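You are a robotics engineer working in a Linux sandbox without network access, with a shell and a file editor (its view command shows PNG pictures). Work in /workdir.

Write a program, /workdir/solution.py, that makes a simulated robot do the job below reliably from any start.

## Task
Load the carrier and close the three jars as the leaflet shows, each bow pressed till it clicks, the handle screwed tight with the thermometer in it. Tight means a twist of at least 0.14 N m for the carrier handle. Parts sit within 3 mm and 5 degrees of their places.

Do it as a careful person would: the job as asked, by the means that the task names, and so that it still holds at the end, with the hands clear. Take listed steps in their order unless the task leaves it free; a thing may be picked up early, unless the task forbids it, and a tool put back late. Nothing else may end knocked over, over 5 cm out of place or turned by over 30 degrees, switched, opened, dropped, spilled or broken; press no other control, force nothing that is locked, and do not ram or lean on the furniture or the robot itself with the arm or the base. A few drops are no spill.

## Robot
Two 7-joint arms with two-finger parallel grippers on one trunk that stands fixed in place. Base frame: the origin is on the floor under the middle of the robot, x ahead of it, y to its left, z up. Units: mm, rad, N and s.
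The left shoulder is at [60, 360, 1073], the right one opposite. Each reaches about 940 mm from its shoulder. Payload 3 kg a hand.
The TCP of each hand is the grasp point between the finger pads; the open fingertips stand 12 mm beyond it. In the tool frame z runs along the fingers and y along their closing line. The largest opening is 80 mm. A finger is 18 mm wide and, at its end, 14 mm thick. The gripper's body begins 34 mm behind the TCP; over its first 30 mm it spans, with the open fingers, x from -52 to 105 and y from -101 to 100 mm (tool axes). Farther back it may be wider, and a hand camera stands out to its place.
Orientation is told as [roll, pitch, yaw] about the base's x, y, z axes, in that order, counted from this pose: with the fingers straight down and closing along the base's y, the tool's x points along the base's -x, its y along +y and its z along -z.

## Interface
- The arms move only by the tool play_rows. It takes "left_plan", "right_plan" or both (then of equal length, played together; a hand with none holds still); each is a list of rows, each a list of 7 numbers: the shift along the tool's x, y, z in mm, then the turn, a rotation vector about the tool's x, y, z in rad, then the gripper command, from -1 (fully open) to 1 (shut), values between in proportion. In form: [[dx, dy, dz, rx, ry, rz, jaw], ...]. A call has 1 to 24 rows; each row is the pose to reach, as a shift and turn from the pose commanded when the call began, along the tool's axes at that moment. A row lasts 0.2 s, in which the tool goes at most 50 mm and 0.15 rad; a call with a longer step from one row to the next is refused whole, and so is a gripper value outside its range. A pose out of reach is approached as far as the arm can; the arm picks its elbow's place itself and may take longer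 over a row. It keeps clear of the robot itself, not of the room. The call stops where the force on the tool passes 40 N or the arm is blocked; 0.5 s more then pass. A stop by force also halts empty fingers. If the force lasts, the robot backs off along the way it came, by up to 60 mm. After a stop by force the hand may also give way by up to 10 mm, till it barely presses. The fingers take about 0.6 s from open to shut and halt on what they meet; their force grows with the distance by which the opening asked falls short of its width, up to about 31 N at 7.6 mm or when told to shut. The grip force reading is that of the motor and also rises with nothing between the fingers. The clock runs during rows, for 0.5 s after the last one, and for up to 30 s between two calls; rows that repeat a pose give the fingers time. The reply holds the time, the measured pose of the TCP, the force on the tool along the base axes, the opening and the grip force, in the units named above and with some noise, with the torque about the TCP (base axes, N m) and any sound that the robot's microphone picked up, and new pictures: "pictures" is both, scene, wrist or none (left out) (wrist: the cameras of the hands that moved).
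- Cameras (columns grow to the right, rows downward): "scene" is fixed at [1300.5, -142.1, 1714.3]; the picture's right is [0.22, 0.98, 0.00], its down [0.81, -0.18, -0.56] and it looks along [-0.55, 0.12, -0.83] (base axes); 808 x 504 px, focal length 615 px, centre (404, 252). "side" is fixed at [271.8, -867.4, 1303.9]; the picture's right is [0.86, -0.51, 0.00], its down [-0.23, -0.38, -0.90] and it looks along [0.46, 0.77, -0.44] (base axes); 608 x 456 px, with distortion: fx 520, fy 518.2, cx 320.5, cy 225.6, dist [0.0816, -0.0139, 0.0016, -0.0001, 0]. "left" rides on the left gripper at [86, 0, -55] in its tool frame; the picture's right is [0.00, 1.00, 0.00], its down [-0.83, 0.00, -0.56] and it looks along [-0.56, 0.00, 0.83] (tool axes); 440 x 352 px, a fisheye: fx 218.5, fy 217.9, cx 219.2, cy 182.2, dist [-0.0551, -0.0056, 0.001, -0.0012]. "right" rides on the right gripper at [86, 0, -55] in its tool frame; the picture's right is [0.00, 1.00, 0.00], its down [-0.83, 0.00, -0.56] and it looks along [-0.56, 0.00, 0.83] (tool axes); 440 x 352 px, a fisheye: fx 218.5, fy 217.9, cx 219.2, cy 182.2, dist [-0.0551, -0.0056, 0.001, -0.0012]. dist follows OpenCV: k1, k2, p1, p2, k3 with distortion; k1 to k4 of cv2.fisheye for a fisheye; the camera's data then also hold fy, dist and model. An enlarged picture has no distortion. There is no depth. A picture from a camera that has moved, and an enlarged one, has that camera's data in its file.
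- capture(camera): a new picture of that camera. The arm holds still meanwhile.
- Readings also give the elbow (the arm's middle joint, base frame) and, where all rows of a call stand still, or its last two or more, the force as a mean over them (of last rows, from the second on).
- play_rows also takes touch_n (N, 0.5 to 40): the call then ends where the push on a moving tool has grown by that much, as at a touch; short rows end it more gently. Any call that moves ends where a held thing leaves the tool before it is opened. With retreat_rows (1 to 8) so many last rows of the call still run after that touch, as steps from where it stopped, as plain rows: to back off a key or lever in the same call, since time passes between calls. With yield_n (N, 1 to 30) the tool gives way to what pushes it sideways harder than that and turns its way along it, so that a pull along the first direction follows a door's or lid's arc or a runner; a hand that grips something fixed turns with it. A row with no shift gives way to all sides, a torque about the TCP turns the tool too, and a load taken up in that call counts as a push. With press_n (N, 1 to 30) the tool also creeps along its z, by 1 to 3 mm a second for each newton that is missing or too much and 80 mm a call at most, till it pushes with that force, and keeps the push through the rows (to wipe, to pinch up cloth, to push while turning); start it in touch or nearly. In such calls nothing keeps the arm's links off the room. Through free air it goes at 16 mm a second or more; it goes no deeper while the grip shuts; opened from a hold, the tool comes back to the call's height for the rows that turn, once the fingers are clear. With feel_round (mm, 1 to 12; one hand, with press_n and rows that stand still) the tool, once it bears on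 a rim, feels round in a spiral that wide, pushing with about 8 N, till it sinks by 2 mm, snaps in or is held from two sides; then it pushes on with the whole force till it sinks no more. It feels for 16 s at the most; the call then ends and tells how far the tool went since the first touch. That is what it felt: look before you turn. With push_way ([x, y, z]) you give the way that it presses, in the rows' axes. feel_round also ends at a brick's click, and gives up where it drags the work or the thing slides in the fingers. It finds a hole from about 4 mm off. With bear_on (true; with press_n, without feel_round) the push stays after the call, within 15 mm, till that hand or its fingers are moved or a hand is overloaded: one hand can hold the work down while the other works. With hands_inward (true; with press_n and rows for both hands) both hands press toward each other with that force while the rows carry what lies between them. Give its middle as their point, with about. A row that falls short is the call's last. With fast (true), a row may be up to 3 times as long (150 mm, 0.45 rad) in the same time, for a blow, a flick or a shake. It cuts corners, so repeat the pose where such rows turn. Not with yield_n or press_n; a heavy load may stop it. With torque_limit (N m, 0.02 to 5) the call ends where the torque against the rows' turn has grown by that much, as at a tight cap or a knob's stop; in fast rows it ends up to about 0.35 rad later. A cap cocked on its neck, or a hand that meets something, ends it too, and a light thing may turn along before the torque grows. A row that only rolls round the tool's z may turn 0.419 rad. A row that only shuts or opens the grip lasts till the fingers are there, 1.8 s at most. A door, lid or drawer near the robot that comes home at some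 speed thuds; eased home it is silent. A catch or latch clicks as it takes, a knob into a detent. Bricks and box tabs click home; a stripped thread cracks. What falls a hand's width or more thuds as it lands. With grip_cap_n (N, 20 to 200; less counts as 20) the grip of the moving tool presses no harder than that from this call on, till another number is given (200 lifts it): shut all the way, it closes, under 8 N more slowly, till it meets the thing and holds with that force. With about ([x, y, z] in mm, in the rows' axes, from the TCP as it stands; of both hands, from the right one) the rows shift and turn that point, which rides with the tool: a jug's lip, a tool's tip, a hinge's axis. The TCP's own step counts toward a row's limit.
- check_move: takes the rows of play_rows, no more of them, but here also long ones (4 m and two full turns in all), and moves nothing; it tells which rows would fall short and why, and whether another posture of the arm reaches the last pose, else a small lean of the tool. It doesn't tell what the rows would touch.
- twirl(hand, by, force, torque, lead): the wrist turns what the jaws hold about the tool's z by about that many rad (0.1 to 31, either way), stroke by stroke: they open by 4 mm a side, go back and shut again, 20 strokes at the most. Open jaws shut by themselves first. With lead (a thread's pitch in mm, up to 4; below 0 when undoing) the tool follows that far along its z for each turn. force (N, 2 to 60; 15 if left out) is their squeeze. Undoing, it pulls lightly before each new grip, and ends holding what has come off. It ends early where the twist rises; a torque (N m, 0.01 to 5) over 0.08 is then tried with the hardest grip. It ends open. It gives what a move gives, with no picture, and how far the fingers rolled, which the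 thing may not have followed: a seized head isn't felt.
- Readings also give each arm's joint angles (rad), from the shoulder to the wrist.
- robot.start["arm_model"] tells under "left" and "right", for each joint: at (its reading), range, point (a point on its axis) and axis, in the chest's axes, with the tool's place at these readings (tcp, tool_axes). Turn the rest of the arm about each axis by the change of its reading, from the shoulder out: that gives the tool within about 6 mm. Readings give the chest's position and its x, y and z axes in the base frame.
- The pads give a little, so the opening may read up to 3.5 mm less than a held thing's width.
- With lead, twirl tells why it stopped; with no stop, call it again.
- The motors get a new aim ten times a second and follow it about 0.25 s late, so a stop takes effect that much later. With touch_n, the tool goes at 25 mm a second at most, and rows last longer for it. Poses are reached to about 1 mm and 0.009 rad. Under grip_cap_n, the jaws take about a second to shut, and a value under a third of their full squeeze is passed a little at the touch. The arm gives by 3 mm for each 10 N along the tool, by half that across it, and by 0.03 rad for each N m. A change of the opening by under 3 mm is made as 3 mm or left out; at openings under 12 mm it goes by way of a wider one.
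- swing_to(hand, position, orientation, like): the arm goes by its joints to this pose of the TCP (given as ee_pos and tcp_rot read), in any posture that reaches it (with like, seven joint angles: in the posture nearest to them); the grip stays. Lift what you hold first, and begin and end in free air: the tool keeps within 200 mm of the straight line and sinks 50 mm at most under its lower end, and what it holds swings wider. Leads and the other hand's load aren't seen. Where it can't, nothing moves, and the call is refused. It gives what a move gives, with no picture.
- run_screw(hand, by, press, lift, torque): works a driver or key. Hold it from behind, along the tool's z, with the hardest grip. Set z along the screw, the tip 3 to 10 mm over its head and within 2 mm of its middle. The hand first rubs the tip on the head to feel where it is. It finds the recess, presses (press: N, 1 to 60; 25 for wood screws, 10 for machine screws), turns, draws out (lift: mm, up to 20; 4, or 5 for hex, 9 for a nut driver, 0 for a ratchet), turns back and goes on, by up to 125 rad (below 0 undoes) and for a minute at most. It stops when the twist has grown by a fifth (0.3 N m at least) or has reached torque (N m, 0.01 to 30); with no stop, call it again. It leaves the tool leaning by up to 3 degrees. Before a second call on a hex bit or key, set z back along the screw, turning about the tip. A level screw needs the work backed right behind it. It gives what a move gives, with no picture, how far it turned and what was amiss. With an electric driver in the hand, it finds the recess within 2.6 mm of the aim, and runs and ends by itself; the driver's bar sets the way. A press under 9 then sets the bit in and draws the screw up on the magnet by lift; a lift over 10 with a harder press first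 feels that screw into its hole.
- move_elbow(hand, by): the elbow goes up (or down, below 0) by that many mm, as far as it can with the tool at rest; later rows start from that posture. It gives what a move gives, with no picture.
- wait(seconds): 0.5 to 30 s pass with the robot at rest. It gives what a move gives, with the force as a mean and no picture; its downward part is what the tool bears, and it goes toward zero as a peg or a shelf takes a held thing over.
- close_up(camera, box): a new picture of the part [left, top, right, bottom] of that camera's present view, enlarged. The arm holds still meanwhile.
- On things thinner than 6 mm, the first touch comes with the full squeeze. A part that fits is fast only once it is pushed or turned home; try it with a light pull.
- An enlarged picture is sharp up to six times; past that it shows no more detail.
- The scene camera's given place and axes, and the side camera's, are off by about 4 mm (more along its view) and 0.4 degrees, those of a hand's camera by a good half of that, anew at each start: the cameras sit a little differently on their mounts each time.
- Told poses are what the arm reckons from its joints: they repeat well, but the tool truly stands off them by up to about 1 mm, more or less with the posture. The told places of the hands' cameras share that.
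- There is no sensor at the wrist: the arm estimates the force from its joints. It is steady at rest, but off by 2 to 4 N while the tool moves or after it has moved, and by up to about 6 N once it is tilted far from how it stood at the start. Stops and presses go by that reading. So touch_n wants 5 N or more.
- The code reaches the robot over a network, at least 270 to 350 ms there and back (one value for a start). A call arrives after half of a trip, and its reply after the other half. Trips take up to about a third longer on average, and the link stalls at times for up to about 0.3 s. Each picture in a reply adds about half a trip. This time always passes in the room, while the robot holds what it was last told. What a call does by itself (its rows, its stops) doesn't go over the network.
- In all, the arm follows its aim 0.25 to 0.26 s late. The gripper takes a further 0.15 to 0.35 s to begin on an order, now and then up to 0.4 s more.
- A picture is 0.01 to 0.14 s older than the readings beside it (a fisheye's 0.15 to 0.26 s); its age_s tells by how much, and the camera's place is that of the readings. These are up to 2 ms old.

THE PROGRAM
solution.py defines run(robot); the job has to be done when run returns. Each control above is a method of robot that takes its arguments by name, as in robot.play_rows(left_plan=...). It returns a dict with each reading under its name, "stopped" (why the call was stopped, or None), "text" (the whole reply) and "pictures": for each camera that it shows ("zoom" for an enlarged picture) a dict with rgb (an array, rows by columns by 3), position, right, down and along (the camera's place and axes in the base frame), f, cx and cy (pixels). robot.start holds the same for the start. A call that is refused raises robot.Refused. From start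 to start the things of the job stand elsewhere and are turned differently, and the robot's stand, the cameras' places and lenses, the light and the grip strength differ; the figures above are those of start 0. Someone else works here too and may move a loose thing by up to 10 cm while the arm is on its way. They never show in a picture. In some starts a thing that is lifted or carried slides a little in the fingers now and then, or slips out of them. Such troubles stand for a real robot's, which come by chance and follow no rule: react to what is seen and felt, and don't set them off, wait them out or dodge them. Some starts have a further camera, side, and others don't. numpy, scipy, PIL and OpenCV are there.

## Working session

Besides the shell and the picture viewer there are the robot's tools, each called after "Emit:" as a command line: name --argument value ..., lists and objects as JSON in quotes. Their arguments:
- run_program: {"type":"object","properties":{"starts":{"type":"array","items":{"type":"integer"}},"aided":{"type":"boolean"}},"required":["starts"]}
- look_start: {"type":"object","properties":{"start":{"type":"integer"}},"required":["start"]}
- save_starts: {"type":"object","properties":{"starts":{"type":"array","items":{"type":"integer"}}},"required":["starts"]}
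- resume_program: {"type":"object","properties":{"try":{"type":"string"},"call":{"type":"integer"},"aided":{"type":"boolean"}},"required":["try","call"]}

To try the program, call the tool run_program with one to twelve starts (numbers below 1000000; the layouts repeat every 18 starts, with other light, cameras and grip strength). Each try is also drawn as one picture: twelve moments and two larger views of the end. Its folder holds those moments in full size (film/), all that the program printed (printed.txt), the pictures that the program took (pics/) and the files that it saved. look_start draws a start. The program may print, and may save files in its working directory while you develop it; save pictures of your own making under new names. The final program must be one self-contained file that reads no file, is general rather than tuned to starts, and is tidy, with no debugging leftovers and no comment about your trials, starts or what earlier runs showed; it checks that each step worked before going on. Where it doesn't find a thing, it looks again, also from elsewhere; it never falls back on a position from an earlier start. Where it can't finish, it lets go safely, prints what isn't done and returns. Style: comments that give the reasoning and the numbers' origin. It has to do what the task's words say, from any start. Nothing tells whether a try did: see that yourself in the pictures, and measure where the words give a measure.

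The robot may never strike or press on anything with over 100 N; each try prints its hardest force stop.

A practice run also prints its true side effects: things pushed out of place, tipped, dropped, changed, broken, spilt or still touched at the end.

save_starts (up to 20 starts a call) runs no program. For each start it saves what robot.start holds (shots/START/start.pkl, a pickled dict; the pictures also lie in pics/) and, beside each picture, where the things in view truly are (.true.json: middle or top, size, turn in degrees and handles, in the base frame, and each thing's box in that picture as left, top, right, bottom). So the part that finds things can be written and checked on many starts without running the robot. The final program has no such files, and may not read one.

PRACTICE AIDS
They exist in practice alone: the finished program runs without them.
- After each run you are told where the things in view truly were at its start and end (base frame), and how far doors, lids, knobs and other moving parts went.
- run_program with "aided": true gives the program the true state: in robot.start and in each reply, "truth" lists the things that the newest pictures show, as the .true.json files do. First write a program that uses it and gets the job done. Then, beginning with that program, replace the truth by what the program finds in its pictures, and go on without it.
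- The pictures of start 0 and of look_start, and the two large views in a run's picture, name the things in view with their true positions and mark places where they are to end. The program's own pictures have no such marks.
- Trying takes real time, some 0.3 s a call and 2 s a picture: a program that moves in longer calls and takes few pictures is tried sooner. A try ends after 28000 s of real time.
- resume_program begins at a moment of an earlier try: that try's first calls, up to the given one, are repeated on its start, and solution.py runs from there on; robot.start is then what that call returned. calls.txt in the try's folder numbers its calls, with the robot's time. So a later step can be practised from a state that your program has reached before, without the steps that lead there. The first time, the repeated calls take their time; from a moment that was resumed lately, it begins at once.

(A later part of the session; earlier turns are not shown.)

```bash
cd /workdir && cat dev/log.py && cat tools/lg.sh tools/tr.sh && ls runs/030_start27 | head -20
```

```text
# ======== development log
import json, pickle, time as _time, traceback
_LOG = open("log.txt", "w"); _N = [0, 0]; _LINK = [None]
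def log(*a): print(*a, file=_LOG, flush=True)
def _r(v, n=1): return np.round(np.asarray(v, float), n).tolist()
_call = Link.call
def _logged_call(self, name, **kw):
    _LINK[0] = self
    r = _call(self, name, **kw); _N[0] += 1
    if name != "close_up":
        h = kw.get("hand") or ("left" if "left_plan" in kw else "right"); plan = kw.get(h + "_plan")
        extra = [l for l in r["text"].split("\n") if not l.startswith(("left_", "right_", "time", "chest", "left joints", "right joints", "stopped", "truth"))]
        log(f"    c{_N[0]} t={r['time']:.0f} {h[0]} {name if not plan else len(plan)} {({k: v for k, v in kw.items() if 'plan' not in k}) or ''} p={_r(r[h + '_ee_pos'])} r={_r(np.array(r[h + '_tcp_rot']) / DEG, 0)} F={_r(r[h + '_wrist_force'])} Tz={r[h + '_torque'][2]} w={r[h + '_gripper_width']} J={_r(np.array(r[h + '_joint angles'])[[1, 2, 6]])}", ("STOP " + r["stopped"][:110]) if r["stopped"] else "", " | ".join(extra)[:200])
    return r
Link.call = _logged_call
_vinit = View.__init__
def _view_init(self, picture, camera):
    _vinit(self, picture, camera); _N[1] += 1; self.n = _N[1]; self.raw = picture["rgb"]
    cv2.imwrite(f"v{self.n:03d}.png", picture["rgb"][:, :, ::-1])
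    json.dump(dict(f=picture["f"], cx=picture["cx"], cy=picture["cy"], position=camera.p.tolist(), right=camera.R[:, 0].tolist(), down=camera.R[:, 1].tolist(), along=camera.R[:, 2].tolist()), open(f"v{self.n:03d}.json", "w"))
View.__init__ = _view_init
_track = track
def track(view, shape, guess, loose, pivot, screens):
    t0 = _time.process_time(); fit = _track(view, shape, guess, loose, pivot, screens)
    log(f"  v{view.n:03d} {shape.name} loose={_r(loose)} m={fit.match:.2f}/{fit.shown:.1f} at={_r(fit.pose(shape.middle))} d={_r(fit.pose(shape.middle) - guess(shape.middle))} rot={_r(turn_of(fit.pose.R @ guess.R.T) / DEG)} {_time.process_time() - t0:.1f}s")
    flat = lambda P: (P.p, P.R)
    pickle.dump(dict(shape=shape.name, guess=flat(guess), loose=loose, pivot=pivot, fit=flat(fit.pose), match=fit.match, stage=_STAGE[:], screens=[(flat(p), type(s).__name__, flat(s.pose), s.half) for p, s in screens]), open(f"v{view.n:03d}.pkl", "ab"))
    return fit
_STAGE = []
def _say(a):
    if isinstance(a, Arm): return a.name
    if isinstance(a, Thing): return f"{a.shape.name}@{_r(a.middle, 0)}"
    if isinstance(a, (Seat,)): return a.shape.name
    if isinstance(a, Shape): return a.name
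    if isinstance(a, list): return ",".join(_say(x) for x in a)
    return ""
def _wrap(cls, name, after=None):
    f = getattr(cls, name)
    def g(self, *a, **k):
        log(f"{name} " + " ".join(_say(x) for x in a)); _STAGE.append(name)
        try: r = f(self, *a, **k)
        except Trouble as t:
            if not getattr(t, "told", 0): log(f"TROUBLE in {name} after c{_N[0]}: {t}"); t.told = 1
            raise
        finally: _STAGE.pop()
        if after: after(self, r, *a)
        return r
    setattr(cls, name, g)
for _n in "explore lose recover make_room put_aside hand_over put_on insert press_bow screw tighten line_up check stand_down sight_held visit".split(): _wrap(Job, _n)
_wrap(Job, "calibrate", lambda s, r, arm: log("  lens", _r(arm.lens.p), _r(turn_of(arm.lens.R) / DEG, 2)))
_wrap(Job, "pick", lambda s, arm, *a: arm and log(f"  GOT {_say(arm.load)} {arm.name} role={arm.grasp.role} spot={_r(arm.grasp.spot)} lean={lean_of(arm.pose) / DEG:.0f} w={arm.reading('gripper_width')} in tool {_r(arm.load.offset(arm.grasp.spot))}"))
_wrap(Job, "fetch_carrier", lambda s, r, *a: log("  lane", s.lane and _r(s.lane, 0)))
_wrap(World, "find_parts", lambda s, r, *a: log("  things", " ".join(_say(t) for t in s.things if not t.base)))
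def _dump(J):
    T = J.world.things + [t for t in J.world.astray if t not in J.world.things]; flat = lambda P: (P.p, P.R)
    ref = lambda b: None if b is None else b.name if isinstance(b, Arm) else T.index(b)
    gi = lambda g: g and next((s.name, G.index(g)) for s, G in GRASPS.items() if g in G)
    pickle.dump(dict(things=[(t.shape.name, ref(t.base), flat(t.offset)) for t in T], top=J.world.top, lane=J.lane, astray=[ref(t) for t in J.world.astray],
        seats=[(ref(s.thing), s.fastened) for s in J.seats], arms=[(flat(a.aim), a.opening, flat(a.lens), ref(a.load), gi(a.grasp), a.tries) for a in J.arms],
        model=J.link.readings["arm_model"]), open(f"s{_N[0]:04d}.pkl", "wb"))
def _restore(J, file):
    d = pickle.load(open(file, "rb")); SH = {s.name: s for s in (*LYING, LEAFLET)}
    T = J.world.things = [Thing(SH[n], Pose(*o)) for n, _, o in d["things"]]
    ref = lambda b: None if b is None else J.arms[b == "right"] if isinstance(b, str) else T[b]
    for t, (_, b, _) in zip(T, d["things"]): t.base = ref(b)
    J.world.top, J.lane, J.world.astray = d["top"], d["lane"], [ref(t) for t in d["astray"]]
    for s, (t, sec) in zip(J.seats, d["seats"]): s.thing, s.fastened = ref(t), sec
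    for a, (aim, op, lens, load, g, tries) in zip(J.arms, d["arms"]):
        a.aim, a.opening, a.lens, a.load, a.grasp, a.tries = Pose(*aim), op, Pose(*lens), ref(load), g and GRASPS[SH[g[0]]][g[1]], tries
    return d
for _n in ("mount", "recover"):
    def _g(self, *a, _f=getattr(Job, _n)):
        _dump(self); return _f(self, *a)
    setattr(Job, _n, _g)
RESUME = None; UNTIL = None
_jobrun = Job.run
def _resumed(self):
    if not RESUME:
        for arm in self.arms: arm.park()
        self.persist(lambda: self.explore() or True)
    else:
        _restore(self, RESUME); _N[0] = int(RESUME[-8:-4])
        if self.world.astray: self.persist(lambda: self.recover() or True)
    for seat in self.seats[:UNTIL]:
        self.persist(lambda: self.mount(seat))
Job.run = _resumed
_run = run
def run(robot):
    if RESUME: robot.start.setdefault("arm_model", pickle.load(open(RESUME, "rb"))["model"])
    try: _run(robot)
    except Exception:
        log(traceback.format_exc()); print(traceback.format_exc()[-600:])
    log("END", _N)
#!/bin/bash
# tools/lg.sh RUN [pattern to drop] [width]: the whole log, squeezed
sed -e 's/\.0\b//g; s/, /,/g; s/stopped in row/row/; s/the force on the tool changed by as much as was asked.*/touch/; s/^ *//; s/; the commanded pose is now the measured one//' /workdir/runs/$1/log.txt | grep -v "${2:-^$}" | cut -c1-${3:-150}
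#!/bin/bash
# tools/tr.sh RUN N [before] [after] [width]: the log around the Nth trouble
f=/workdir/runs/$1/log.txt; n=$(grep -n "^TROUBLE" $f | sed -n "$2p" | cut -d: -f1)
sed -n "$((n-${3:-14})),$((n+${4:-3}))p" $f | sed -e 's/\.0\b//g; s/, /,/g; s/stopped in row/row/; s/the force on the tool changed by as much as was asked.*/touch/; s/^ *//' | cut -c1-${5:-170}
calls.txt
film
film.png
log.txt
pics
printed.txt
s0033.pkl
s0043.pkl
s0050.pkl
s0058.pkl
s0059.pkl
s0064.pkl
s0072.pkl
s0078.pkl
s0087.pkl
s0093.pkl
s0100.pkl
s0107.pkl
s0114.pkl
s0120.pkl
```

```bash
cd /workdir && cat src/p5_arm.py src/p6_grasps.py
```

```text
# ---------------------------------------------------------------- the arms

DOWN = np.diag([-1.0, 1.0, -1.0])       # the tool's axes at roll, pitch and yaw 0
CAMERA = Pose((86, 0, -55), np.column_stack([EY, unit(np.array([-0.826, 0, -0.564])), unit(np.array([-0.564, 0, 0.826]))]))
PALM = [Box((0, 0, -67), (64, 204, 66)), Box((-42, 0, -67), (20, 60, 66))]
CAMERA_BOX = Box((68, 0, -56), (74, 50, 40))
BODY_POINTS = np.vstack([solid.skin(16) for solid in PALM + [CAMERA_BOX]])
# From the arm's model: the wrist's centre lies 207 mm up the tool and 88 mm towards the shoulder,
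# and the stretched arm puts it 719 mm from there. 6 mm are kept in hand.
WRIST_BACK, WRIST_ASIDE, STRETCH = 207, 88, 713
# A hand travels this high over the table, which clears a jar (76) that someone has moved.
TRAVEL_FLOOR = 78
TRAVEL_GAP = 10
# Joint angles with the elbow up and in the plane of the arm, and the last joint in the middle of its range.
EASY_POSTURE = [0, 0.3, 0, 1.9, 0, 1.0, -0.8]


def fingers(opening):
    return [solid for side in (-1, 1) for solid in (
        Box((0, side * (opening / 2 + 7), -3), (18, 14, 30)), Box((0, side * (opening / 2 + 14), -24), (22, 26, 24)))]


@lru_cache(maxsize=None)
def finger_points(opening):
    return np.vstack([solid.skin(7) for solid in fingers(opening)])


def lean_of(pose):
    """The angle between the fingers and straight down."""
    return np.arccos(np.clip(-pose.R[2, 2], -1, 1))


class Link:
    """The robot, with its latest readings."""

    def __init__(self, robot):
        self.robot, self.readings = robot, dict(robot.start)

    def call(self, name, **arguments):
        try:
            reply = getattr(self.robot, name)(**arguments)
        except self.robot.Refused as refusal:
            raise Trouble(f"{name} was refused: {refusal}") from None
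        self.readings.update(reply)
        return reply


class Arm:
    def __init__(self, link, world, name):
        self.link, self.world, self.name = link, world, name
        self.side = 1 if name == "left" else -1
        self.shoulder = np.add(link.readings["chest position"], link.readings["arm_model"][name]["point"][0])
        # Far enough out for the upper arm to lean forward: while it stands upright, the posture drifts.
        self.home = Pose((620, 540 * self.side, 1000), turn(-self.side * np.pi / 2 * UP) @ DOWN)
        self.aim = self.pose        # the pose that the robot was last told to hold; rows count from it
        self.opening = 80           # as last told; 0 while it grips
        self.lens = Pose()          # where the camera truly is, seen from its told place
        self.load = self.grasp = None
        self.tries = 0              # how often the load has been brought to its place since it was gripped

    def reading(self, name):
        return self.link.readings[f"{self.name}_{name}"]

    @property
    def pose(self):
        return Pose(self.reading("ee_pos"), Rotation.from_euler("xyz", self.reading("tcp_rot")).as_matrix() @ DOWN)

    # -- what the arm can do

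    def wrist(self, pose):
        """The wrist's centre, and the direction from the tool's axis to it."""
        z = pose.R[:, 2]
        on_axis = pose.p - WRIST_BACK * z
        inward = self.shoulder - on_axis
        aside = unit(inward - z * (inward @ z))
        return on_axis + WRIST_ASIDE * aside, aside

    def stretch(self, pose):
        return np.linalg.norm(self.wrist(pose)[0] - self.shoulder)

    def twist(self, pose):
        """How far the last joint stands from the middle of its range, which lies 45 degrees off."""
        x, y, _ = self.wrist(pose)[1] @ pose.R
        return wrap(np.arctan2(y, x) + self.side * 45 * DEG)

    def reaches(self, pose):
        """The last joint has 164 degrees either way, of which 150 are used."""
        return self.stretch(pose) < STRETCH and abs(self.twist(pose)) < 150 * DEG

    def hull(self, pose, opening, margin):
        """Points on the outside of hand, wrist and forearm, and the margin that each needs sideways.
        Wrist and forearm are about 120 mm thick: points 60 mm under their axis stand for them."""
        wrist = self.wrist(pose)[0]
        axis = [pose((0, 0, -130)), pose((0, 0, -WRIST_BACK)), wrist, wrist + 100 * unit(self.shoulder - wrist)]
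        groups = [(pose(finger_points(opening)), margin), (pose(BODY_POINTS), margin + 6), (axis - 60 * UP, margin + 60)]
        return np.vstack([points for points, _ in groups]), np.concatenate([np.full(len(p), m, float) for p, m in groups])

    def room(self, pose, opening, margin, skip=()):
        return self.world.room(*self.hull(pose, opening, margin), skip)

    def travel_height(self, poses, opening):
        """The least height of the TCP at which hand and load clear all things at each of these poses."""
        flats = [pose.raised(-pose.p[2]) for pose in poses]
        points, margins = (np.concatenate(x) for x in zip(*(self.hull(flat, opening, 16) for flat in flats)))
        room = self.world.room(points, margins, [self.load], TRAVEL_FLOOR)
        if self.load:
            points = np.vstack([(flat @ self.load.offset)(self.load.shape.skin[::3]) for flat in flats])
            room = min(room, self.world.room(points, np.full(len(points), 16.0), [self.load], TRAVEL_FLOOR / 2))
        return TRAVEL_GAP - room

    def span(self):
        """The gap between the fingers, whether they are open or grip."""
        return self.opening or round(self.reading("gripper_width"))

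    # -- moving

    def split(self, pose):
        """The orientation as a yaw, counted so that a sweep stays in the last joint's range, and a lean."""
        lean = shortest_turn(-UP, pose.R[:, 2])
        yawed = turn(-lean) @ pose.R @ DOWN
        middle = heading(pose.p - self.shoulder) - self.side * 45 * DEG
        return middle + wrap(heading(yawed[:, 0]) - middle), lean @ yawed

    def way(self, a, b, step):
        """Poses from a (left out) to b, a row apart. What is gripped upright stays so all along.
        Where a turning, leaning hand would get out of reach, the way bends towards the shoulder."""
        (yaw_a, lean_a), (yaw_b, lean_b) = self.split(a), self.split(b)
        turning = abs(yaw_b - yaw_a) + np.linalg.norm(lean_b - lean_a)
        limit = max(STRETCH, self.stretch(a), self.stretch(b))

        def at(t):
            R = turn((yaw_a + t * (yaw_b - yaw_a)) * UP) @ turn(lean_a + t * (lean_b - lean_a)) @ DOWN
            pose = Pose(a.p + t * (b.p - a.p), R)
            return pose.moved(1.1 * max(0, self.stretch(pose) - limit) * level(heading(self.shoulder - pose.p)))

        for count in itertools.count(int(np.ceil(max(np.linalg.norm(b.p - a.p) / step, turning / 0.13, 1)))):
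            poses = [at(t) for t in np.arange(count + 1) / count]
            if np.linalg.norm(np.diff([pose.p for pose in poses], axis=0), axis=1).max() < 1.1 * step:
                return poses[1:]

    def follow(self, poses, **stops):
        """Play the poses as rows. Tells whether one of the stops that were asked for ended them."""
        for first in range(0, len(poses), 20):      # 20 rows turn by less than half a turn
            rows = [[*self.aim.local(pose.p).tolist(), *turn_of(self.aim.R.T @ pose.R).tolist(), 1 - self.opening / 40]
                    for pose in poses[first:first + 20]]
            reply = self.link.call("play_rows", **{f"{self.name}_plan": rows}, **stops)
            self.aim = poses[first + len(rows) - 1]
            give = np.linalg.norm(self.reading("wrist_force"))      # a stretched arm gives by up to 0.7 mm a newton
            short = np.linalg.norm(self.pose.p - self.aim.p) > 10 + give or angle_between(self.pose.R, self.aim.R) > 0.1
            if reply["stopped"] or short or "press_n" in stops:
                self.aim = self.pose
            self.check_hold(reply["stopped"])
            if reply["stopped"] and stops and "passed its limit" not in reply["stopped"]:
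                return True
            if reply["stopped"] or short and "press_n" not in stops:
                raise Trouble(reply["stopped"] or f"the {self.name} arm fell short")
        return False

    def glide(self, *corners):
        """Go through free air. Each corner is played twice, so that the arm doesn't cut it."""
        poses = []
        for a, b in zip((self.aim, *corners), corners):
            if np.linalg.norm(b.p - a.p) > 0.05 or angle_between(a.R, b.R) > 0.002:
                poses += poses[-1:] + self.way(a, b, 25 if self.load else 40)
        if poses:
            self.follow(poses)
            # After a stop the aim is known from one reading only, and the servo leaves that about
            # 0.5 mm off. So each free move corrects the aim by a part of what it misses.
            miss = self.pose.p - self.aim.p
            share = 0.3 if np.linalg.norm(miss) < 2 else 1.0
            self.aim = self.aim.turned(share * turn_of(self.pose.R @ self.aim.R.T), self.aim.p).moved(share * miss)

    def settle(self, goal):
        """Glide to the goal, and again till the reading lies within 0.5 mm of it."""
        for _ in range(4):
            self.glide(goal)
            if np.linalg.norm(self.pose.p - goal.p) < 0.5:
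                break

    def travel(self, goal):
        """Go up, across, and down as near to the goal as is safe without feeling the way."""
        height = self.travel_height([self.aim] + self.way(self.aim, goal, 25), self.span())
        lowest = self.travel_height([goal], self.span())
        self.glide(*(pose.raised(max(0, z - pose.p[2])) for pose, z in ((self.aim, height), (goal, height), (goal, lowest))))

    def feel(self, goal, force, step):
        """Go to the goal unless something is touched on the way; tells whether it was.
        The stop comes 0.25 s late, so the step sets how hard the touch gets."""
        return self.follow(self.way(self.aim, goal, step), touch_n=force)

    def withdraw(self):
        """Draw the open fingers back along their length."""
        self.glide(self.aim @ Pose((0, 0, -60)))

    def park(self):
        if np.linalg.norm(self.aim.p - self.home.p) > 5:
            self.travel(self.home)

    def straighten(self):
        """A leaning hand leaves the elbow out at the side, from where joints run into their stops.
        Raise it again, and if that doesn't do, swing into the usual posture."""
        if abs(self.reading("joint angles")[2]) > 1:
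            self.park()
            self.link.call("move_elbow", hand=self.name, by=300)
            if abs(self.reading("joint angles")[2]) > 1:
                self.link.call("swing_to", hand=self.name, position=self.home.p.tolist(), like=EASY_POSTURE,
                               orientation=Rotation.from_matrix(self.home.R @ DOWN).as_euler("xyz").tolist())
            self.aim = self.pose

    # -- the gripper

    def open(self, opening):
        if opening != self.opening:
            self.opening = opening
            self.follow([self.aim])

    def grip(self, thing, grasp):
        """Shut the fingers, and take the thing as the load if their gap is its width."""
        self.open(0)
        if abs(self.reading("gripper_width") - grasp.width) > 3.5:
            self.open(grasp.opening)
            raise Trouble(f"the {self.name} hand missed the {thing.shape.name}")
        self.load, self.grasp, self.tries = thing, grasp, 0
        thing.put(thing.shape.spun_like(thing.pose, self.pose.R @ grasp.pose.R.T), self)
        # The pads square and centre it.
        spot, across = thing.offset(grasp.spot), thing.offset.R @ grasp.pose.R[:, 1]
        thing.offset = thing.offset.turned(shortest_turn(across, EY), spot).moved(-spot[1] * EY)

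    def check_hold(self, stopped):
        if self.load and ("left the tool" in (stopped or "") or self.reading("gripper_width") < self.grasp.width - 3.5):
            self.world.astray.append(self.load)
            self.release()
            raise Trouble(f"the {self.world.astray[-1].shape.name} slipped from the {self.name} hand")

    def release(self, opening=None):
        thing, self.load = self.load, None
        if thing and thing.base is self:
            thing.put(thing.pose, None)
        self.open(opening or self.grasp.opening)

    # -- the camera

    def screens(self, own_camera):
        return [(self.pose, solid) for solid in fingers(self.span()) + PALM + ([] if own_camera else [CAMERA_BOX])]

    def snap(self, box):
        picture = self.link.call("close_up", camera=self.name, box=box)["pictures"]["zoom"]
        axes = Rotation.from_matrix(np.column_stack([picture[k] for k in ("right", "down", "along")])).as_matrix()
        return View(picture, Pose(picture["position"], axes) @ self.lens)

    def look(self, points):
        """An enlarged picture of the square of the fisheye (f 218.5, k1 -0.055, 440 x 352) that shows the points."""
        v = (self.pose @ CAMERA).local(points)
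        angle = np.arctan2(np.linalg.norm(v[:, :2], axis=1), v[:, 2])[:, None]
        pixels = np.clip((219, 182) + 218.5 * angle * (1 - 0.055 * angle ** 2) * unit(v[:, :2]), (70, 30), (370, 330))
        half = max(np.ptp(pixels, axis=0).max() / 2, 37)        # 74 px are enlarged six times
        middle = np.clip((pixels.min(0) + pixels.max(0)) / 2, half, np.array((440, 352)) - half)
        return self.snap(np.rint([*(middle - half), *(middle + half)]).astype(int).tolist())

# ---------------------------------------------------------------- grasps and seats
# A part is put in its place from above, with a PLACE grasp. Bows, handle and thermometer lie on
# their sides: one hand picks them up with a GIVE grasp and holds them out to the other. Where reach
# or room allow neither, a MOVE grasp first takes the part to a free spot.

PLACE, GIVE, MOVE = range(3)


@dataclass(eq=False)
class Grasp:
    role: int
    pose: Pose          # of the tool, in the part's frame
    spot: np.ndarray    # the point of the part between the pads
    width: float        # of the part there
    opening: int
    play: float         # how much higher the hand may stay, to keep `gap` over what lies below
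    gap: float
    cost: float


def pad_point(depth, angle):
    """The point of a leaning pad that is to meet a part's spot. The pad gets lowest with one corner,
    so a flat part (depth 8 or more) is taken with the middle of what reaches down beside it."""
    pad = grid(np.linspace(-9, 9, 37), [0], np.linspace(-12, 12, 49))
    low = pad @ turn(EY * angle * DEG)[2]
    return pad[low >= low.max() - 2 * (12 - depth)].mean(0) if depth >= 8 else depth * UP


def grasps(shape, role, spots, closing, along, width, opening, depth, play, lean=0, gap=1.5):
    """Grasps at these spots (best first), which lie `depth` beyond the TCP: either way round, and
    leaning by up to `lean` degrees about the closing line, which adds about 3.5 mm of reach a degree."""
    found, edges = [], np.vstack([points for points, _ in shape.edges])
    for rank, spot in enumerate(np.array(spots, float)):
        for y, angle in itertools.product((closing, -closing), range(-lean, lean + 1, 10)):
            R = np.column_stack([np.cross(y, along), y, along]) @ turn(EY * angle * DEG)
            pose = Pose(spot - R @ pad_point(depth, angle), R)
            # A leaning hand must not come down on the part itself.
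            if angle == 0 or not hidden(edges, 1e4 * along, [(pose, solid) for solid in fingers(opening) + PALM], 1.5).any():
                # A giving hand has to keep its camera out of the taking hand's way.
                keeps_role = abs(angle) <= 10 if role == PLACE else angle == 0 and y is closing
                found.append(Grasp(role if keeps_role else MOVE, pose, spot, width, opening, play, gap, 10 * rank + abs(angle)))
    return found


GRASPS = {shape: [grasp for family in families for grasp in grasps(shape, *family)] for shape, families in {
    # role, spots, closing line, way of the fingers, width, opening, depth, play, lean, gap
    # By the wall of a cup, on the side away from the stud.
    CARRIER: [(MOVE, [CUPS[0] + 31 * level(a) + 16 * UP], level(a), -UP, 4, 20, 9, 0) for a in np.arange(0, 181, 30) * DEG],
    JAR: [(PLACE, [(0, 0, 50)], EY, -UP, 57, 76, 7, 4, 40)],
    # By its wall, so that it stays round, and with the fingertips no lower than the ring itself.
    RING: [(PLACE, [(0, 26, 1.5)], EY, -UP, 6, 20, 10.5, 1.5, 50, 0.3)],
    LID: [(PLACE, [(0, 0, 4)], EY, -UP, 56, 74, 10, 1.5, 50)],
    BOW: [(PLACE, [(0, 0, 9)], EX, -UP, 15, 32, 6.5, 1),                            # the hump, from above
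          (GIVE, [(0, 0, -11)], EX, -EY, 62.5, 78, 8, 3, 50),                       # across both legs
          (MOVE, [(0, 0, 13), (0, 0, 16)], EX, -EY, 15, 28, 8, 3, 50),                   # across the hump
          (MOVE, [(x, 0, z) for z in (-14, -19) for x in (-30.8, 30.8)], EX, -EY, 2, 16, 8, 3, 50),     # one leg
          (MOVE, [(19.3, 0, 0.6), (-19.3, 0, 0.6)], UP, -EY, 2, 16, 8, 3, 10)],     # one shoulder
    HANDLE: [(PLACE, [(0, 0, 117)], EY, -UP, 31, 50, 5, 2),                         # the knob
             (GIVE, [(0, 0, z) for z in (70, 52, 86, 32)], EX, -EY, 15, 32, 4, 4, 40),      # the shaft
             (MOVE, [(0, 13.5, 117.5)], UP, -EY, 25, 42, 8.5, 1, 40)],                # the knob's ends
    THERMOMETER: [(PLACE, [(0, 0, 77)], EY, -UP, 42, 60, 3, 2),                     # the dial's rim
                  (GIVE, [(0, 0, z) for z in (48, 34, 20)], EX, -EY, 5, 22, 5, 4, 40),      # the stem
                  (MOVE, [(0, 13, 77)], UP, -EY, 11, 28, 5, 4, 40)],                # the dial's faces
}.items()}

# How far off a part's pose may be (as for refine) when it lies anyhow, and when it has slid in the
# fingers (about the tool's axes: the pads leave x and z free).
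ANYHOW = (4, 4, 4, 6, 6, 6)
IN_HAND = (2, 1, 2, 1.5, 2.5, 1.5)


def at_rest(shape, pose):
    """How far off the pose of a resting part may be. Long parts may lie with one end on the board."""
    vertical, long = np.abs(pose.R[2]) > 0.7, shape in (HANDLE, THERMOMETER)
    return np.concatenate([np.where(vertical, 0.5 + long, 4), np.where(vertical, 4, 4 * long)])


@dataclass(eq=False)
class Seat:
    shape: Shape
    pose: Pose          # in the carrier's frame
    entry: float        # how far over its seat the part first meets what guides it
    thing: Thing = None
    fastened: bool = False  # whether the bow has clicked, or the handle got tight


THREAD = 5      # the handle comes to rest so far over its seat, where its thread begins


def seats():
    """The leaflet's steps in their order. It shows all three bows lying the same way."""
    stacks = [Seat(shape, Pose(cup + z * UP), entry)
              for shape, z, entry in ((JAR, 5, 15), (RING, 72, 9), (LID, 75, 6), (BOW, 88.5, 25)) for cup in CUPS]
    return stacks + [Seat(HANDLE, Pose(13 * UP), 10), Seat(THERMOMETER, Pose(73 * UP), 70)]
```

```bash
cd /workdir && cat src/p4_world.py src/p2_shapes.py
```

```text
# ---------------------------------------------------------------- what is known of the table


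class Trouble(Exception):
    """A step didn't go as it should."""


class Thing:
    """A part. Its pose is kept relative to what bears it: a hand, another part, or (None) the table."""

    def __init__(self, shape, pose):
        self.shape, self.base, self.offset = shape, None, pose

    def put(self, pose, base):
        self.base, self.offset = base, base.pose.inv() @ pose if base else pose

    @property
    def pose(self):
        return self.base.pose @ self.offset if self.base else self.offset

    @property
    def middle(self):
        return self.pose(self.shape.middle)

    @property
    def skin(self):
        return self.pose(self.shape.skin)


class World:
    def __init__(self):
        self.things = []
        self.top = None         # the outline of the table top
        self.mirages = []       # (shape, place) where a wide picture showed what a close one didn't
        self.astray = []        # things that have left a hand or their place and are still to be looked for

    def all(self, shape):
        return [thing for thing in self.things if thing.shape is shape]

    def lacks(self, shape):
        return len(self.all(shape)) < shape.count

    def screens(self, but):
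        return [(thing.pose, solid) for thing in self.things if thing is not but for solid in thing.shape.solids]

    def room(self, points, margins, skip=(), floor=0.0):
        """How far the points can sink before one meets a thing, or the height `floor` over the table.
        Each point keeps its margin sideways. Below 0, they have to rise by that much."""
        room = points[:, 2].min() - TABLE - floor
        for thing in self.things:
            near = np.hypot(*(points - thing.middle)[:, :2].T) < thing.shape.radius + 1.5 * margins
            if thing not in skip and near.any():
                for solid in thing.shape.solids:
                    enter, leave = solid.cross(thing.pose, points[near], -UP[None], margins[near, None])
                    room = np.min(enter + margins[near], where=enter < leave, initial=room)
        return room

    def rests(self, thing, pose):
        """The poses near this one in which the thing would lie still, the nearest turn first. A single
        picture tells the height to several mm only, so the thing is set down on each level that is near."""
        shape, found = thing.shape, []
        supports = ([thing], [other for other in self.things if other.shape is not BOARD], self.things)
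        for R in (R for lying in LYING[shape] for R in lying.rests):
            spun = max((pose @ spin for spin in shape.spins), key=lambda spun: round(spun.R[2] @ R[2], 6))
            tilt = shortest_turn(spun.R @ R[2], UP)
            if np.linalg.norm(tilt) < 20 * DEG:
                flat = spun.turned(tilt, spun(shape.middle))
                drops = {round(self.room(flat(shape.skin), np.ones(len(shape.skin)), skip), 1) for skip in supports}
                found += [(np.linalg.norm(tilt), drop, flat.raised(-drop)) for drop in drops if abs(drop) < 10]
        return [rest for _, _, rest in sorted(found, key=lambda rest: rest[:2])]

    def inland(self, places):
        """How far each place lies inside the edge of the table."""
        return np.array([cv2.pointPolygonTest(self.top, (x, y), True) for x, y in places[:, :2].tolist()])

    def find_furniture(self, views):
        """The table top by its colour, and the leaflet by where it hides the far part of that."""
        xs, ys = np.arange(400.0, 1090, 5), np.arange(-800.0, 801, 5)
        points = grid(ys, xs, [TABLE])[:, (1, 0, 2)]
        seen, green = np.zeros((2, len(points)), bool)
        for view in views:
            pixels = view.project(points)
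            seen |= view.inside(pixels)
            green |= view.inside(pixels) & (view.lookup(view.mask("table"), pixels) > 0)
        seen, green = seen.reshape(len(ys), -1), green.reshape(len(ys), -1)
        green = cv2.morphologyEx(green.astype(np.uint8), cv2.MORPH_OPEN, np.ones((3, 3), np.uint8)) > 0
        self.top = cv2.convexHull(points[green.ravel(), :2].astype(np.float32))
        # Where the green ends early, it ends at the sheet's foot or at one of its sides. The foot
        # is the line through most of those ends.
        ends = np.array([(xs[row][-1], y) for y, row, shown in zip(ys, green, seen[:, -1])
                         if shown and row.any() and not row[-4:].any()]).reshape(-1, 2)
        lines = [(np.abs((ends - end) @ level(a)[:2]) < 5, a) for end in ends for a in np.arange(-40, 41) * DEG]
        on_foot, angle = max(lines, key=lambda line: line[0].sum(), default=(np.zeros(0), 0))
        self.things = [thing for thing in self.things if thing.shape is not LEAFLET]
        if on_foot.sum() >= 30:
            foot = ends[on_foot]
            self.things.append(Thing(LEAFLET, Pose((*(foot[0] + foot[-1]) / 2, TABLE), turn(angle * UP))))

    def find_parts(self, views, shapes):
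        """Search wide pictures for those of these parts that are missing."""
        for shape, lying in ((shape, lying) for shape in shapes for lying in LYING[shape] if self.lacks(shape)):
            known = [thing.pose(skin) for thing in self.things if thing.shape is not BOARD for skin in thing.shape.skins]
            fits = [fit for view in views for fit in search(view, shape, lying, view.cover(known))]
            # What is cut off by a picture's border matches more easily, so it ranks lower.
            for fit in sorted(fits, key=lambda fit: -fit.match * fit.shown):
                thing = Thing(shape, fit.pose)
                known_already = any(apart(thing.middle, other.middle) < 30 for other in self.all(shape))
                refuted = sum(s is shape and apart(thing.middle, p) < 10 for s, p in self.mirages) >= 2
                on_table = self.inland(thing.middle[None])[0] > 0
                if fit.match >= lying.match and self.lacks(shape) and on_table and not known_already and not refuted:
                    thing.put((self.rests(thing, fit.pose) + [fit.pose])[0], None)
                    self.things.append(thing)

# ---------------------------------------------------------------- the parts
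# All sizes (mm) are measured in enlarged pictures. A part's frame is that of its place in the
# finished job: z points up and the origin is the point that it rests on.

TABLE = 740.5
WORK_X, WORK_Y = (500, 1010), (-700, 700)       # the part of the table that the arms reach
ROUND = 24                                      # a round part is gripped and placed at so many turns about its axis


@dataclass(eq=False)
class Shape:
    name: str
    count: int                                  # how many of them there are
    symmetry: int                               # it looks the same at so many turns about z
    solids: list                                # what a hand must keep clear of
    edges: list = field(default_factory=list)   # what shows in a picture wherever it is seen from
    walls: list = field(default_factory=list)   # (radius, z0, z1) of round walls that show two flanks
    opaque: list = None                         # what hides its edges; the solids, unless it is glass or hollow

    def __post_init__(self):
        if self.opaque is None:
            self.opaque = self.solids
        self.spins = [Pose(R=R) for R in round_turns(self.symmetry)]
        self.skins = [solid.skin(6) for solid in self.solids]
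        self.skin = np.vstack(self.skins)
        self.middle = (self.skin.min(0) + self.skin.max(0)) / 2
        self.radius = np.linalg.norm(self.skin - self.middle, axis=1).max()

    def spun_like(self, pose, R):
        """Of the poses that look the same as this one, that which is turned most like R."""
        return min((pose @ spin for spin in self.spins), key=lambda spun: angle_between(spun.R, R))

    def askew(self, a, b):
        """The angle between two poses, as far as it shows."""
        if self.symmetry == ROUND:
            return np.linalg.norm(shortest_turn(a.R[:, 2], b.R[:, 2]))
        return angle_between(self.spun_like(a, b.R).R, b.R)


def round_turns(count):
    return [turn(UP * 2 * np.pi * k / count) for k in range(count)]


def rectangle(x0, x1, y, z, step):
    corners = [(x0, -y, z), (x1, -y, z), (x1, y, z), (x0, y, z)]
    return [line(corners[i - 1], corners[i], step) for i in range(4)]


def bow_shape():
    """A strip 12 wide and 1.2 thick: feet with hooks, legs, shoulders, and a hump in the middle."""
    half = [(31.33, -24.3), (29.56, -22.6), (30.78, -20.4), (30.74, -0.96), (28.35, 1.18),
            (11.06, 0), (7.58, 2.85), (7.57, 11.84), (5.15, 14.35)]
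    path = np.array([(x, 0, z) for x, z in half] + [(-x, 0, z) for x, z in half[::-1]])
    strip, edges = [], [line(end - 6 * EY, end + 6 * EY, 1.5) for end in path[[0, -1]]]
    for a, b in zip(path, path[1:]):
        along = unit(b - a)
        out = np.cross(along, EY)
        strip.append(Box((a + b) / 2, (np.linalg.norm(b - a), 12, 1.2), np.column_stack([along, EY, out])))
        edges += [line(a + shift, b + shift, 1.5) for shift in grid([-6, 6], [-0.6, 0.6]) @ (EY, out)]
    return Shape("bow", 3, 2, [Box((0, 0, -11.4), (64, 12, 26.4)), Box((0, 0, 8), (16.4, 12, 14))], edges, opaque=strip)


CUPS = [56 * level(a * DEG) for a in (90, 210, 330)]
PLATE = 92
CARRIER = Shape(
    "carrier", 1, 3,
    [Cylinder(PLATE, 0, 5), Cylinder(12, 5, 13), Cylinder(4, 13, 23)] + [Cylinder(32.5, 5, 20, c) for c in CUPS],
    [circle(PLATE, 5, step=3), circle(12, 13)] + [circle(r, 20, c, 4) for c in CUPS for r in (30.5, 32.5)])
JAR = Shape(
    "jar", 3, ROUND, [Cylinder(29, 0, 67), Cylinder(22, 67, 76)],
    [circle(19.45, 73, step=1), circle(26, 60), circle(29.2, 67, step=4)], [(26, 20, 60)],
    [Cylinder(26, 3, 60), Cylinder(22.7, 60, 63), Cylinder(19.4, 60, 73)])
RING = Shape(
    "ring", 3, ROUND, [Cylinder(29, 0, 3)], [circle(r, z) for r in (23.05, 29) for z in (0, 3)],
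    opaque=[Box(R @ (26, 0, 1.5), (5.6, 10, 3), R) for R in round_turns(16)])
LID = Shape(
    "lid", 3, ROUND, [Cylinder(28.7, 0, 13)],
    [circle(28.7, 6.1), circle(27, 12.2), circle(16.5, 12), circle(19.6, 12), circle(23.2, 6, step=4),
     circle(28.7, 0, step=4)], opaque=[])
BOW = bow_shape()
HANDLE = Shape(
    "handle", 1, ROUND, [Cylinder(12, 0, 12), Cylinder(8, 12, 104), Cylinder(15.6, 105, 129)],
    [circle(12, 0), circle(12, 12), circle(15.5, 106, step=3), circle(15.6, 128), circle(5.3, 130)],
    [(12, 0, 12), (7.8, 12, 104), (15.6, 106, 128)])
THERMOMETER = Shape(
    "thermometer", 1, ROUND, [Cylinder(2.7, 2, 70), Cylinder(21, 71.5, 82)],
    [circle(21, 72), circle(21, 82), line((-1, 0, 0), (1, 0, 0))], [(2.7, 4, 70), (21, 72, 82)])
BOARD = Shape(
    "board", 1, 1, [Box((0, 0, 4), (220, 280, 8)), Cylinder(12, 8, 50, (60, 60)), Cylinder(3.5, 8, 21, (60, -60))]
    + [Box((x, 0, 12.5), (6, 260, 9)) for x in (-73, -37)],
    rectangle(-110, 110, 140, 8, 6) + rectangle(-76, -70, 130, 17, 12) + rectangle(-40, -34, 130, 17, 12)
    + [circle(12, 50, (60, 60))])
# An A3 sheet that leans back by 27 degrees, with 8 mm to spare at each side; x points away from the reader.
LEAFLET = Shape("leaflet", 1, 1, [Box(turn(EY * 27 * DEG) @ (30, 0, 149), (60, 436, 298), turn(EY * 27 * DEG))])

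# Colours as ranges of log(red / green), log(blue / green) and log(green), each less the table's.
# Wet fruit can glare white, so its range takes in steel.
COLOURS = {
    "table": ((-0.08, -0.08, -9), (0.05, 0.06, 9)),
    "fruit": ((0.14, -9, -0.9), (9, 0.2, 9)),
    "rubber": ((0.6, -9, -9), (9, 0.1, 9)),
    "glass": ((0.02, 0.02, 0.1), (0.3, 0.3, 9)),
    "steel": ((0.04, -0.04, -9), (0.36, 0.3, 9)),
    "black": ((0.05, 0.03, -9), (0.4, 0.4, -0.12)),
    "wood": ((0.26, -0.35, -9), (0.6, -0.03, 9)),
}


@dataclass
class Lying:
    """One way in which a loose part may lie, and how it is searched for."""
    marks: list         # (colour, point of the part)
    height: float       # of the first mark over the table
    rests: list         # its orientations at heading 0
    headings: range     # to try, in degrees
    loose: tuple        # how far a pose of the search may be off, as for refine
    match: float        # the least share of its outline that has to show
    step: float = 3.0


def on_side(rise):
    """Lying with its y up and its top end raised by so many degrees."""
    return turn(EX * (90 - rise) * DEG)


def ring_of(colour, radius, z, count=5):
    return [(colour, R @ (0, -radius, z)) for R in round_turns(count)]


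def marks_of(colour, *points):
    return [(colour, point) for point in points]


# The parts that are easiest to tell come first; what they cover is left out of the later searches.
# Each part's first way is the usual one, the others come about by a fall.
UPRIGHT = [np.eye(3)]
LYING = {
    CARRIER: [Lying([("steel", (0, 0, 5))] + ring_of("steel", 75, 5, 3), 5, UPRIGHT, range(0, 120, 5),
                    (5, 5, 3, 0, 0, 5), 0.55)],
    BOARD: [Lying(marks_of("wood", (0, 0, 8), (-95, 90, 8), (-95, -90, 8)), 8, UPRIGHT, range(0, 360, 3),
                  (5, 5, 0, 0, 0, 3), 0.6, 6.0)],
    RING: [Lying(ring_of("rubber", 26, 3), 16, UPRIGHT, range(1), (5, 5, 8, 0, 0, 0), 0.8)],
    JAR: [Lying([("fruit", (0, 0, 73))] + ring_of("fruit", 14, 73), 73, UPRIGHT, range(1), (5, 5, 3, 0, 0, 0), 0.55)],
    HANDLE: [Lying([("black", (0, 0, 117))] + marks_of("steel", (0, 0, 90), (0, 0, 50), (0, 0, 8)), 19, [on_side(2)],
                   range(0, 360, 3), (5, 5, 5, 4, 4, 0), 0.5),
             Lying(ring_of("black", 11, 128), 128, UPRIGHT, range(1), (5, 5, 5, 0, 0, 0), 0.55)],
    LID: [Lying([("glass", (0, 0, 9))] + ring_of("glass", 22, 9), 9, UPRIGHT, range(1), (5, 5, 3, 0, 0, 0), 0.45)],
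    BOW: [Lying(marks_of("steel", (0, 6, 14.3), (30.8, 6, -18), (-30.8, 6, -18), (20, 6, 0.6), (-20, 6, 0.6)), 12,
                [on_side(0)], range(0, 360, 6), (5, 3, 5, 0, 5, 0), 0.48),
          Lying(marks_of("steel", (0, 0, 15), (16, 0, 1), (-16, 0, 1), (26, 0, 1), (-26, 0, 1)), 39.5,
                UPRIGHT, range(0, 180, 6), (5, 5, 3, 0, 0, 5), 0.55)],
    THERMOMETER: [Lying(marks_of("steel", (0, 0, 50), (10, 18, 77), (-10, 18, 77), (0, 0, 30), (0, 0, 8)), 19,
                        [on_side(0), on_side(15)], range(0, 360, 5), (5, 5, 5, 6, 6, 0), 0.5)],
}
```

```bash
cd /workdir && grep -n "^pick\|^put_aside\|^make_room\|^lose\|TROUBLE\|lane\|GOT\|things\|^fetch\|^visit" runs/030_start27/log.txt | sed -e 's/\.0\b//g; s/, /,/g' | cut -c1-170 | head -90
```

```text
14:  things leaflet@[1051,-180,860] carrier@[787,-167,752]
34:  things carrier@[787,-167,752] leaflet@[1053,-176,860] board@[764,-421,765] ring@[676,-364,759] ring@[766,-366,759] ring@[856,-369,759] jar@[783,20,779] jar@[900,159,
35:fetch_carrier carrier@[787,-167,752]
36:pick lid@[685,36,747],lid@[614,-156,747],bow@[596,-4,747]
47:  GOT lid@[614,-155,748] right role=0 spot=[0,0,4] lean=0 w=55.4 in tool [-0.5,-0,8.9]
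48:  lane [[787,-167,741],[650,-80,741]]
49:put_aside right
57:fetch_carrier carrier@[787,-167,752]
58:pick lid@[685,36,747],bow@[596,-4,747]
67:TROUBLE in pick after c58: the lid isn't between the fingers
70:fetch_carrier carrier@[787,-167,752]
71:pick lid@[682,36,747],bow@[596,-4,747]
76:lose lid@[682,36,747]
80:  things carrier@[787,-167,752] leaflet@[1053,-176,860] board@[764,-421,765] ring@[676,-364,759] ring@[766,-366,759] ring@[856,-369,759] jar@[783,20,779] jar@[900,159,
81:  lane [[787,-167,741],[650,-80,741]]
82:fetch_carrier carrier@[787,-167,752]
83:pick bow@[596,-4,747],lid@[703,-37,747]
92:  GOT lid@[702,-36,748] right role=0 spot=[0,0,4] lean=0 w=55.4 in tool [0.4,0,9.6]
93:  lane [[787,-167,741],[650,-80,741]]
94:put_aside right
101:fetch_carrier carrier@[787,-167,752]
102:pick bow@[596,-4,747]
112:  GOT bow@[595,-2,746] right role=1 spot=[0,0,-11] lean=0 w=62.6 in tool [-2,0,7.9]
113:  lane [[787,-167,741],[650,-80,741]]
114:put_aside right
121:fetch_carrier carrier@[787,-167,752]
122:pick bow@[660,60,747]
130:  GOT bow@[660,61,746] right role=1 spot=[0,0,-11] lean=0 w=62.6 in tool [0.1,0,8.4]
131:  lane [[787,-167,741],[650,-80,741]]
132:put_aside right
140:fetch_carrier carrier@[787,-167,752]
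141:pick bow@[660,60,747]
149:  GOT bow@[659,61,746] right role=1 spot=[0,0,-11] lean=0 w=62.6 in tool [-0.2,-0,8.4]
150:  lane [[787,-167,741],[650,-80,741]]
151:put_aside right
158:fetch_carrier carrier@[787,-167,752]
159:pick bow@[660,60,747]
167:  GOT bow@[660,59,746] right role=1 spot=[0,0,-11] lean=0 w=62.6 in tool [0.1,0,8.7]
168:  lane [[787,-167,741],[650,-80,741]]
169:put_aside right
176:fetch_carrier carrier@[787,-167,752]
177:pick bow@[660,60,747]
185:  GOT bow@[659,59,746] right role=1 spot=[0,0,-11] lean=0 w=62.6 in tool [-0.5,-0,8.1]
186:  lane [[787,-167,741],[650,-80,741]]
187:put_aside right
194:fetch_carrier carrier@[787,-167,752]
195:pick bow@[660,60,746]
203:  GOT bow@[660,58,746] right role=1 spot=[0,0,-11] lean=0 w=62.6 in tool [0.5,0,8]
204:  lane [[787,-167,741],[650,-80,741]]
205:put_aside right
212:fetch_carrier carrier@[787,-167,752]
213:pick bow@[660,60,747]
221:  GOT bow@[660,59,746] right role=1 spot=[0,0,-11] lean=0 w=62.6 in tool [-0.3,-0,8.5]
222:  lane [[787,-167,741],[650,-80,741]]
223:put_aside right
230:fetch_carrier carrier@[787,-167,752]
231:pick bow@[660,60,747]
239:  GOT bow@[660,59,746] right role=1 spot=[0,0,-11] lean=0 w=62.6 in tool [-0.2,-0,8.2]
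240:  lane [[787,-167,741],[650,-80,741]]
241:put_aside right
248:fetch_carrier carrier@[787,-167,752]
249:pick bow@[660,59,747]
257:  GOT bow@[660,59,746] right role=1 spot=[0,0,-11] lean=0 w=62.6 in tool [-0.9,-0,8.1]
258:  lane [[787,-167,741],[650,-80,741]]
259:put_aside right
266:fetch_carrier carrier@[787,-167,752]
267:pick bow@[660,61,747]
275:  GOT bow@[660,60,746] right role=1 spot=[0,0,-11] lean=0 w=62.6 in tool [-0.5,-0,8.5]
276:  lane [[787,-167,741],[650,-80,741]]
277:put_aside right
284:fetch_carrier carrier@[787,-167,752]
285:pick bow@[660,60,747]
293:  GOT bow@[660,59,746] right role=1 spot=[0,0,-11] lean=0 w=62.6 in tool [-0.8,-0,8.7]
294:  lane [[787,-167,741],[650,-80,741]]
295:put_aside right
302:fetch_carrier carrier@[787,-167,752]
303:pick bow@[660,60,746]
311:  GOT bow@[660,60,746] right role=1 spot=[0,0,-11] lean=0 w=62.6 in tool [-0.8,-0,7.8]
312:  lane [[787,-167,741],[650,-80,741]]
313:put_aside right
320:fetch_carrier carrier@[787,-167,752]
321:pick bow@[660,60,747]
329:  GOT bow@[660,59,746] right role=1 spot=[0,0,-11] lean=0 w=62.6 in tool [-0.4,-0,8.2]
330:  lane [[787,-167,741],[650,-80,741]]
331:put_aside right
338:fetch_carrier carrier@[787,-167,752]
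339:pick bow@[660,60,746]
347:  GOT bow@[659,59,746] right role=1 spot=[0,0,-11] lean=0 w=62.6 in tool [-0.1,0,8.3]
348:  lane [[787,-167,741],[650,-80,741]]
349:put_aside right
```

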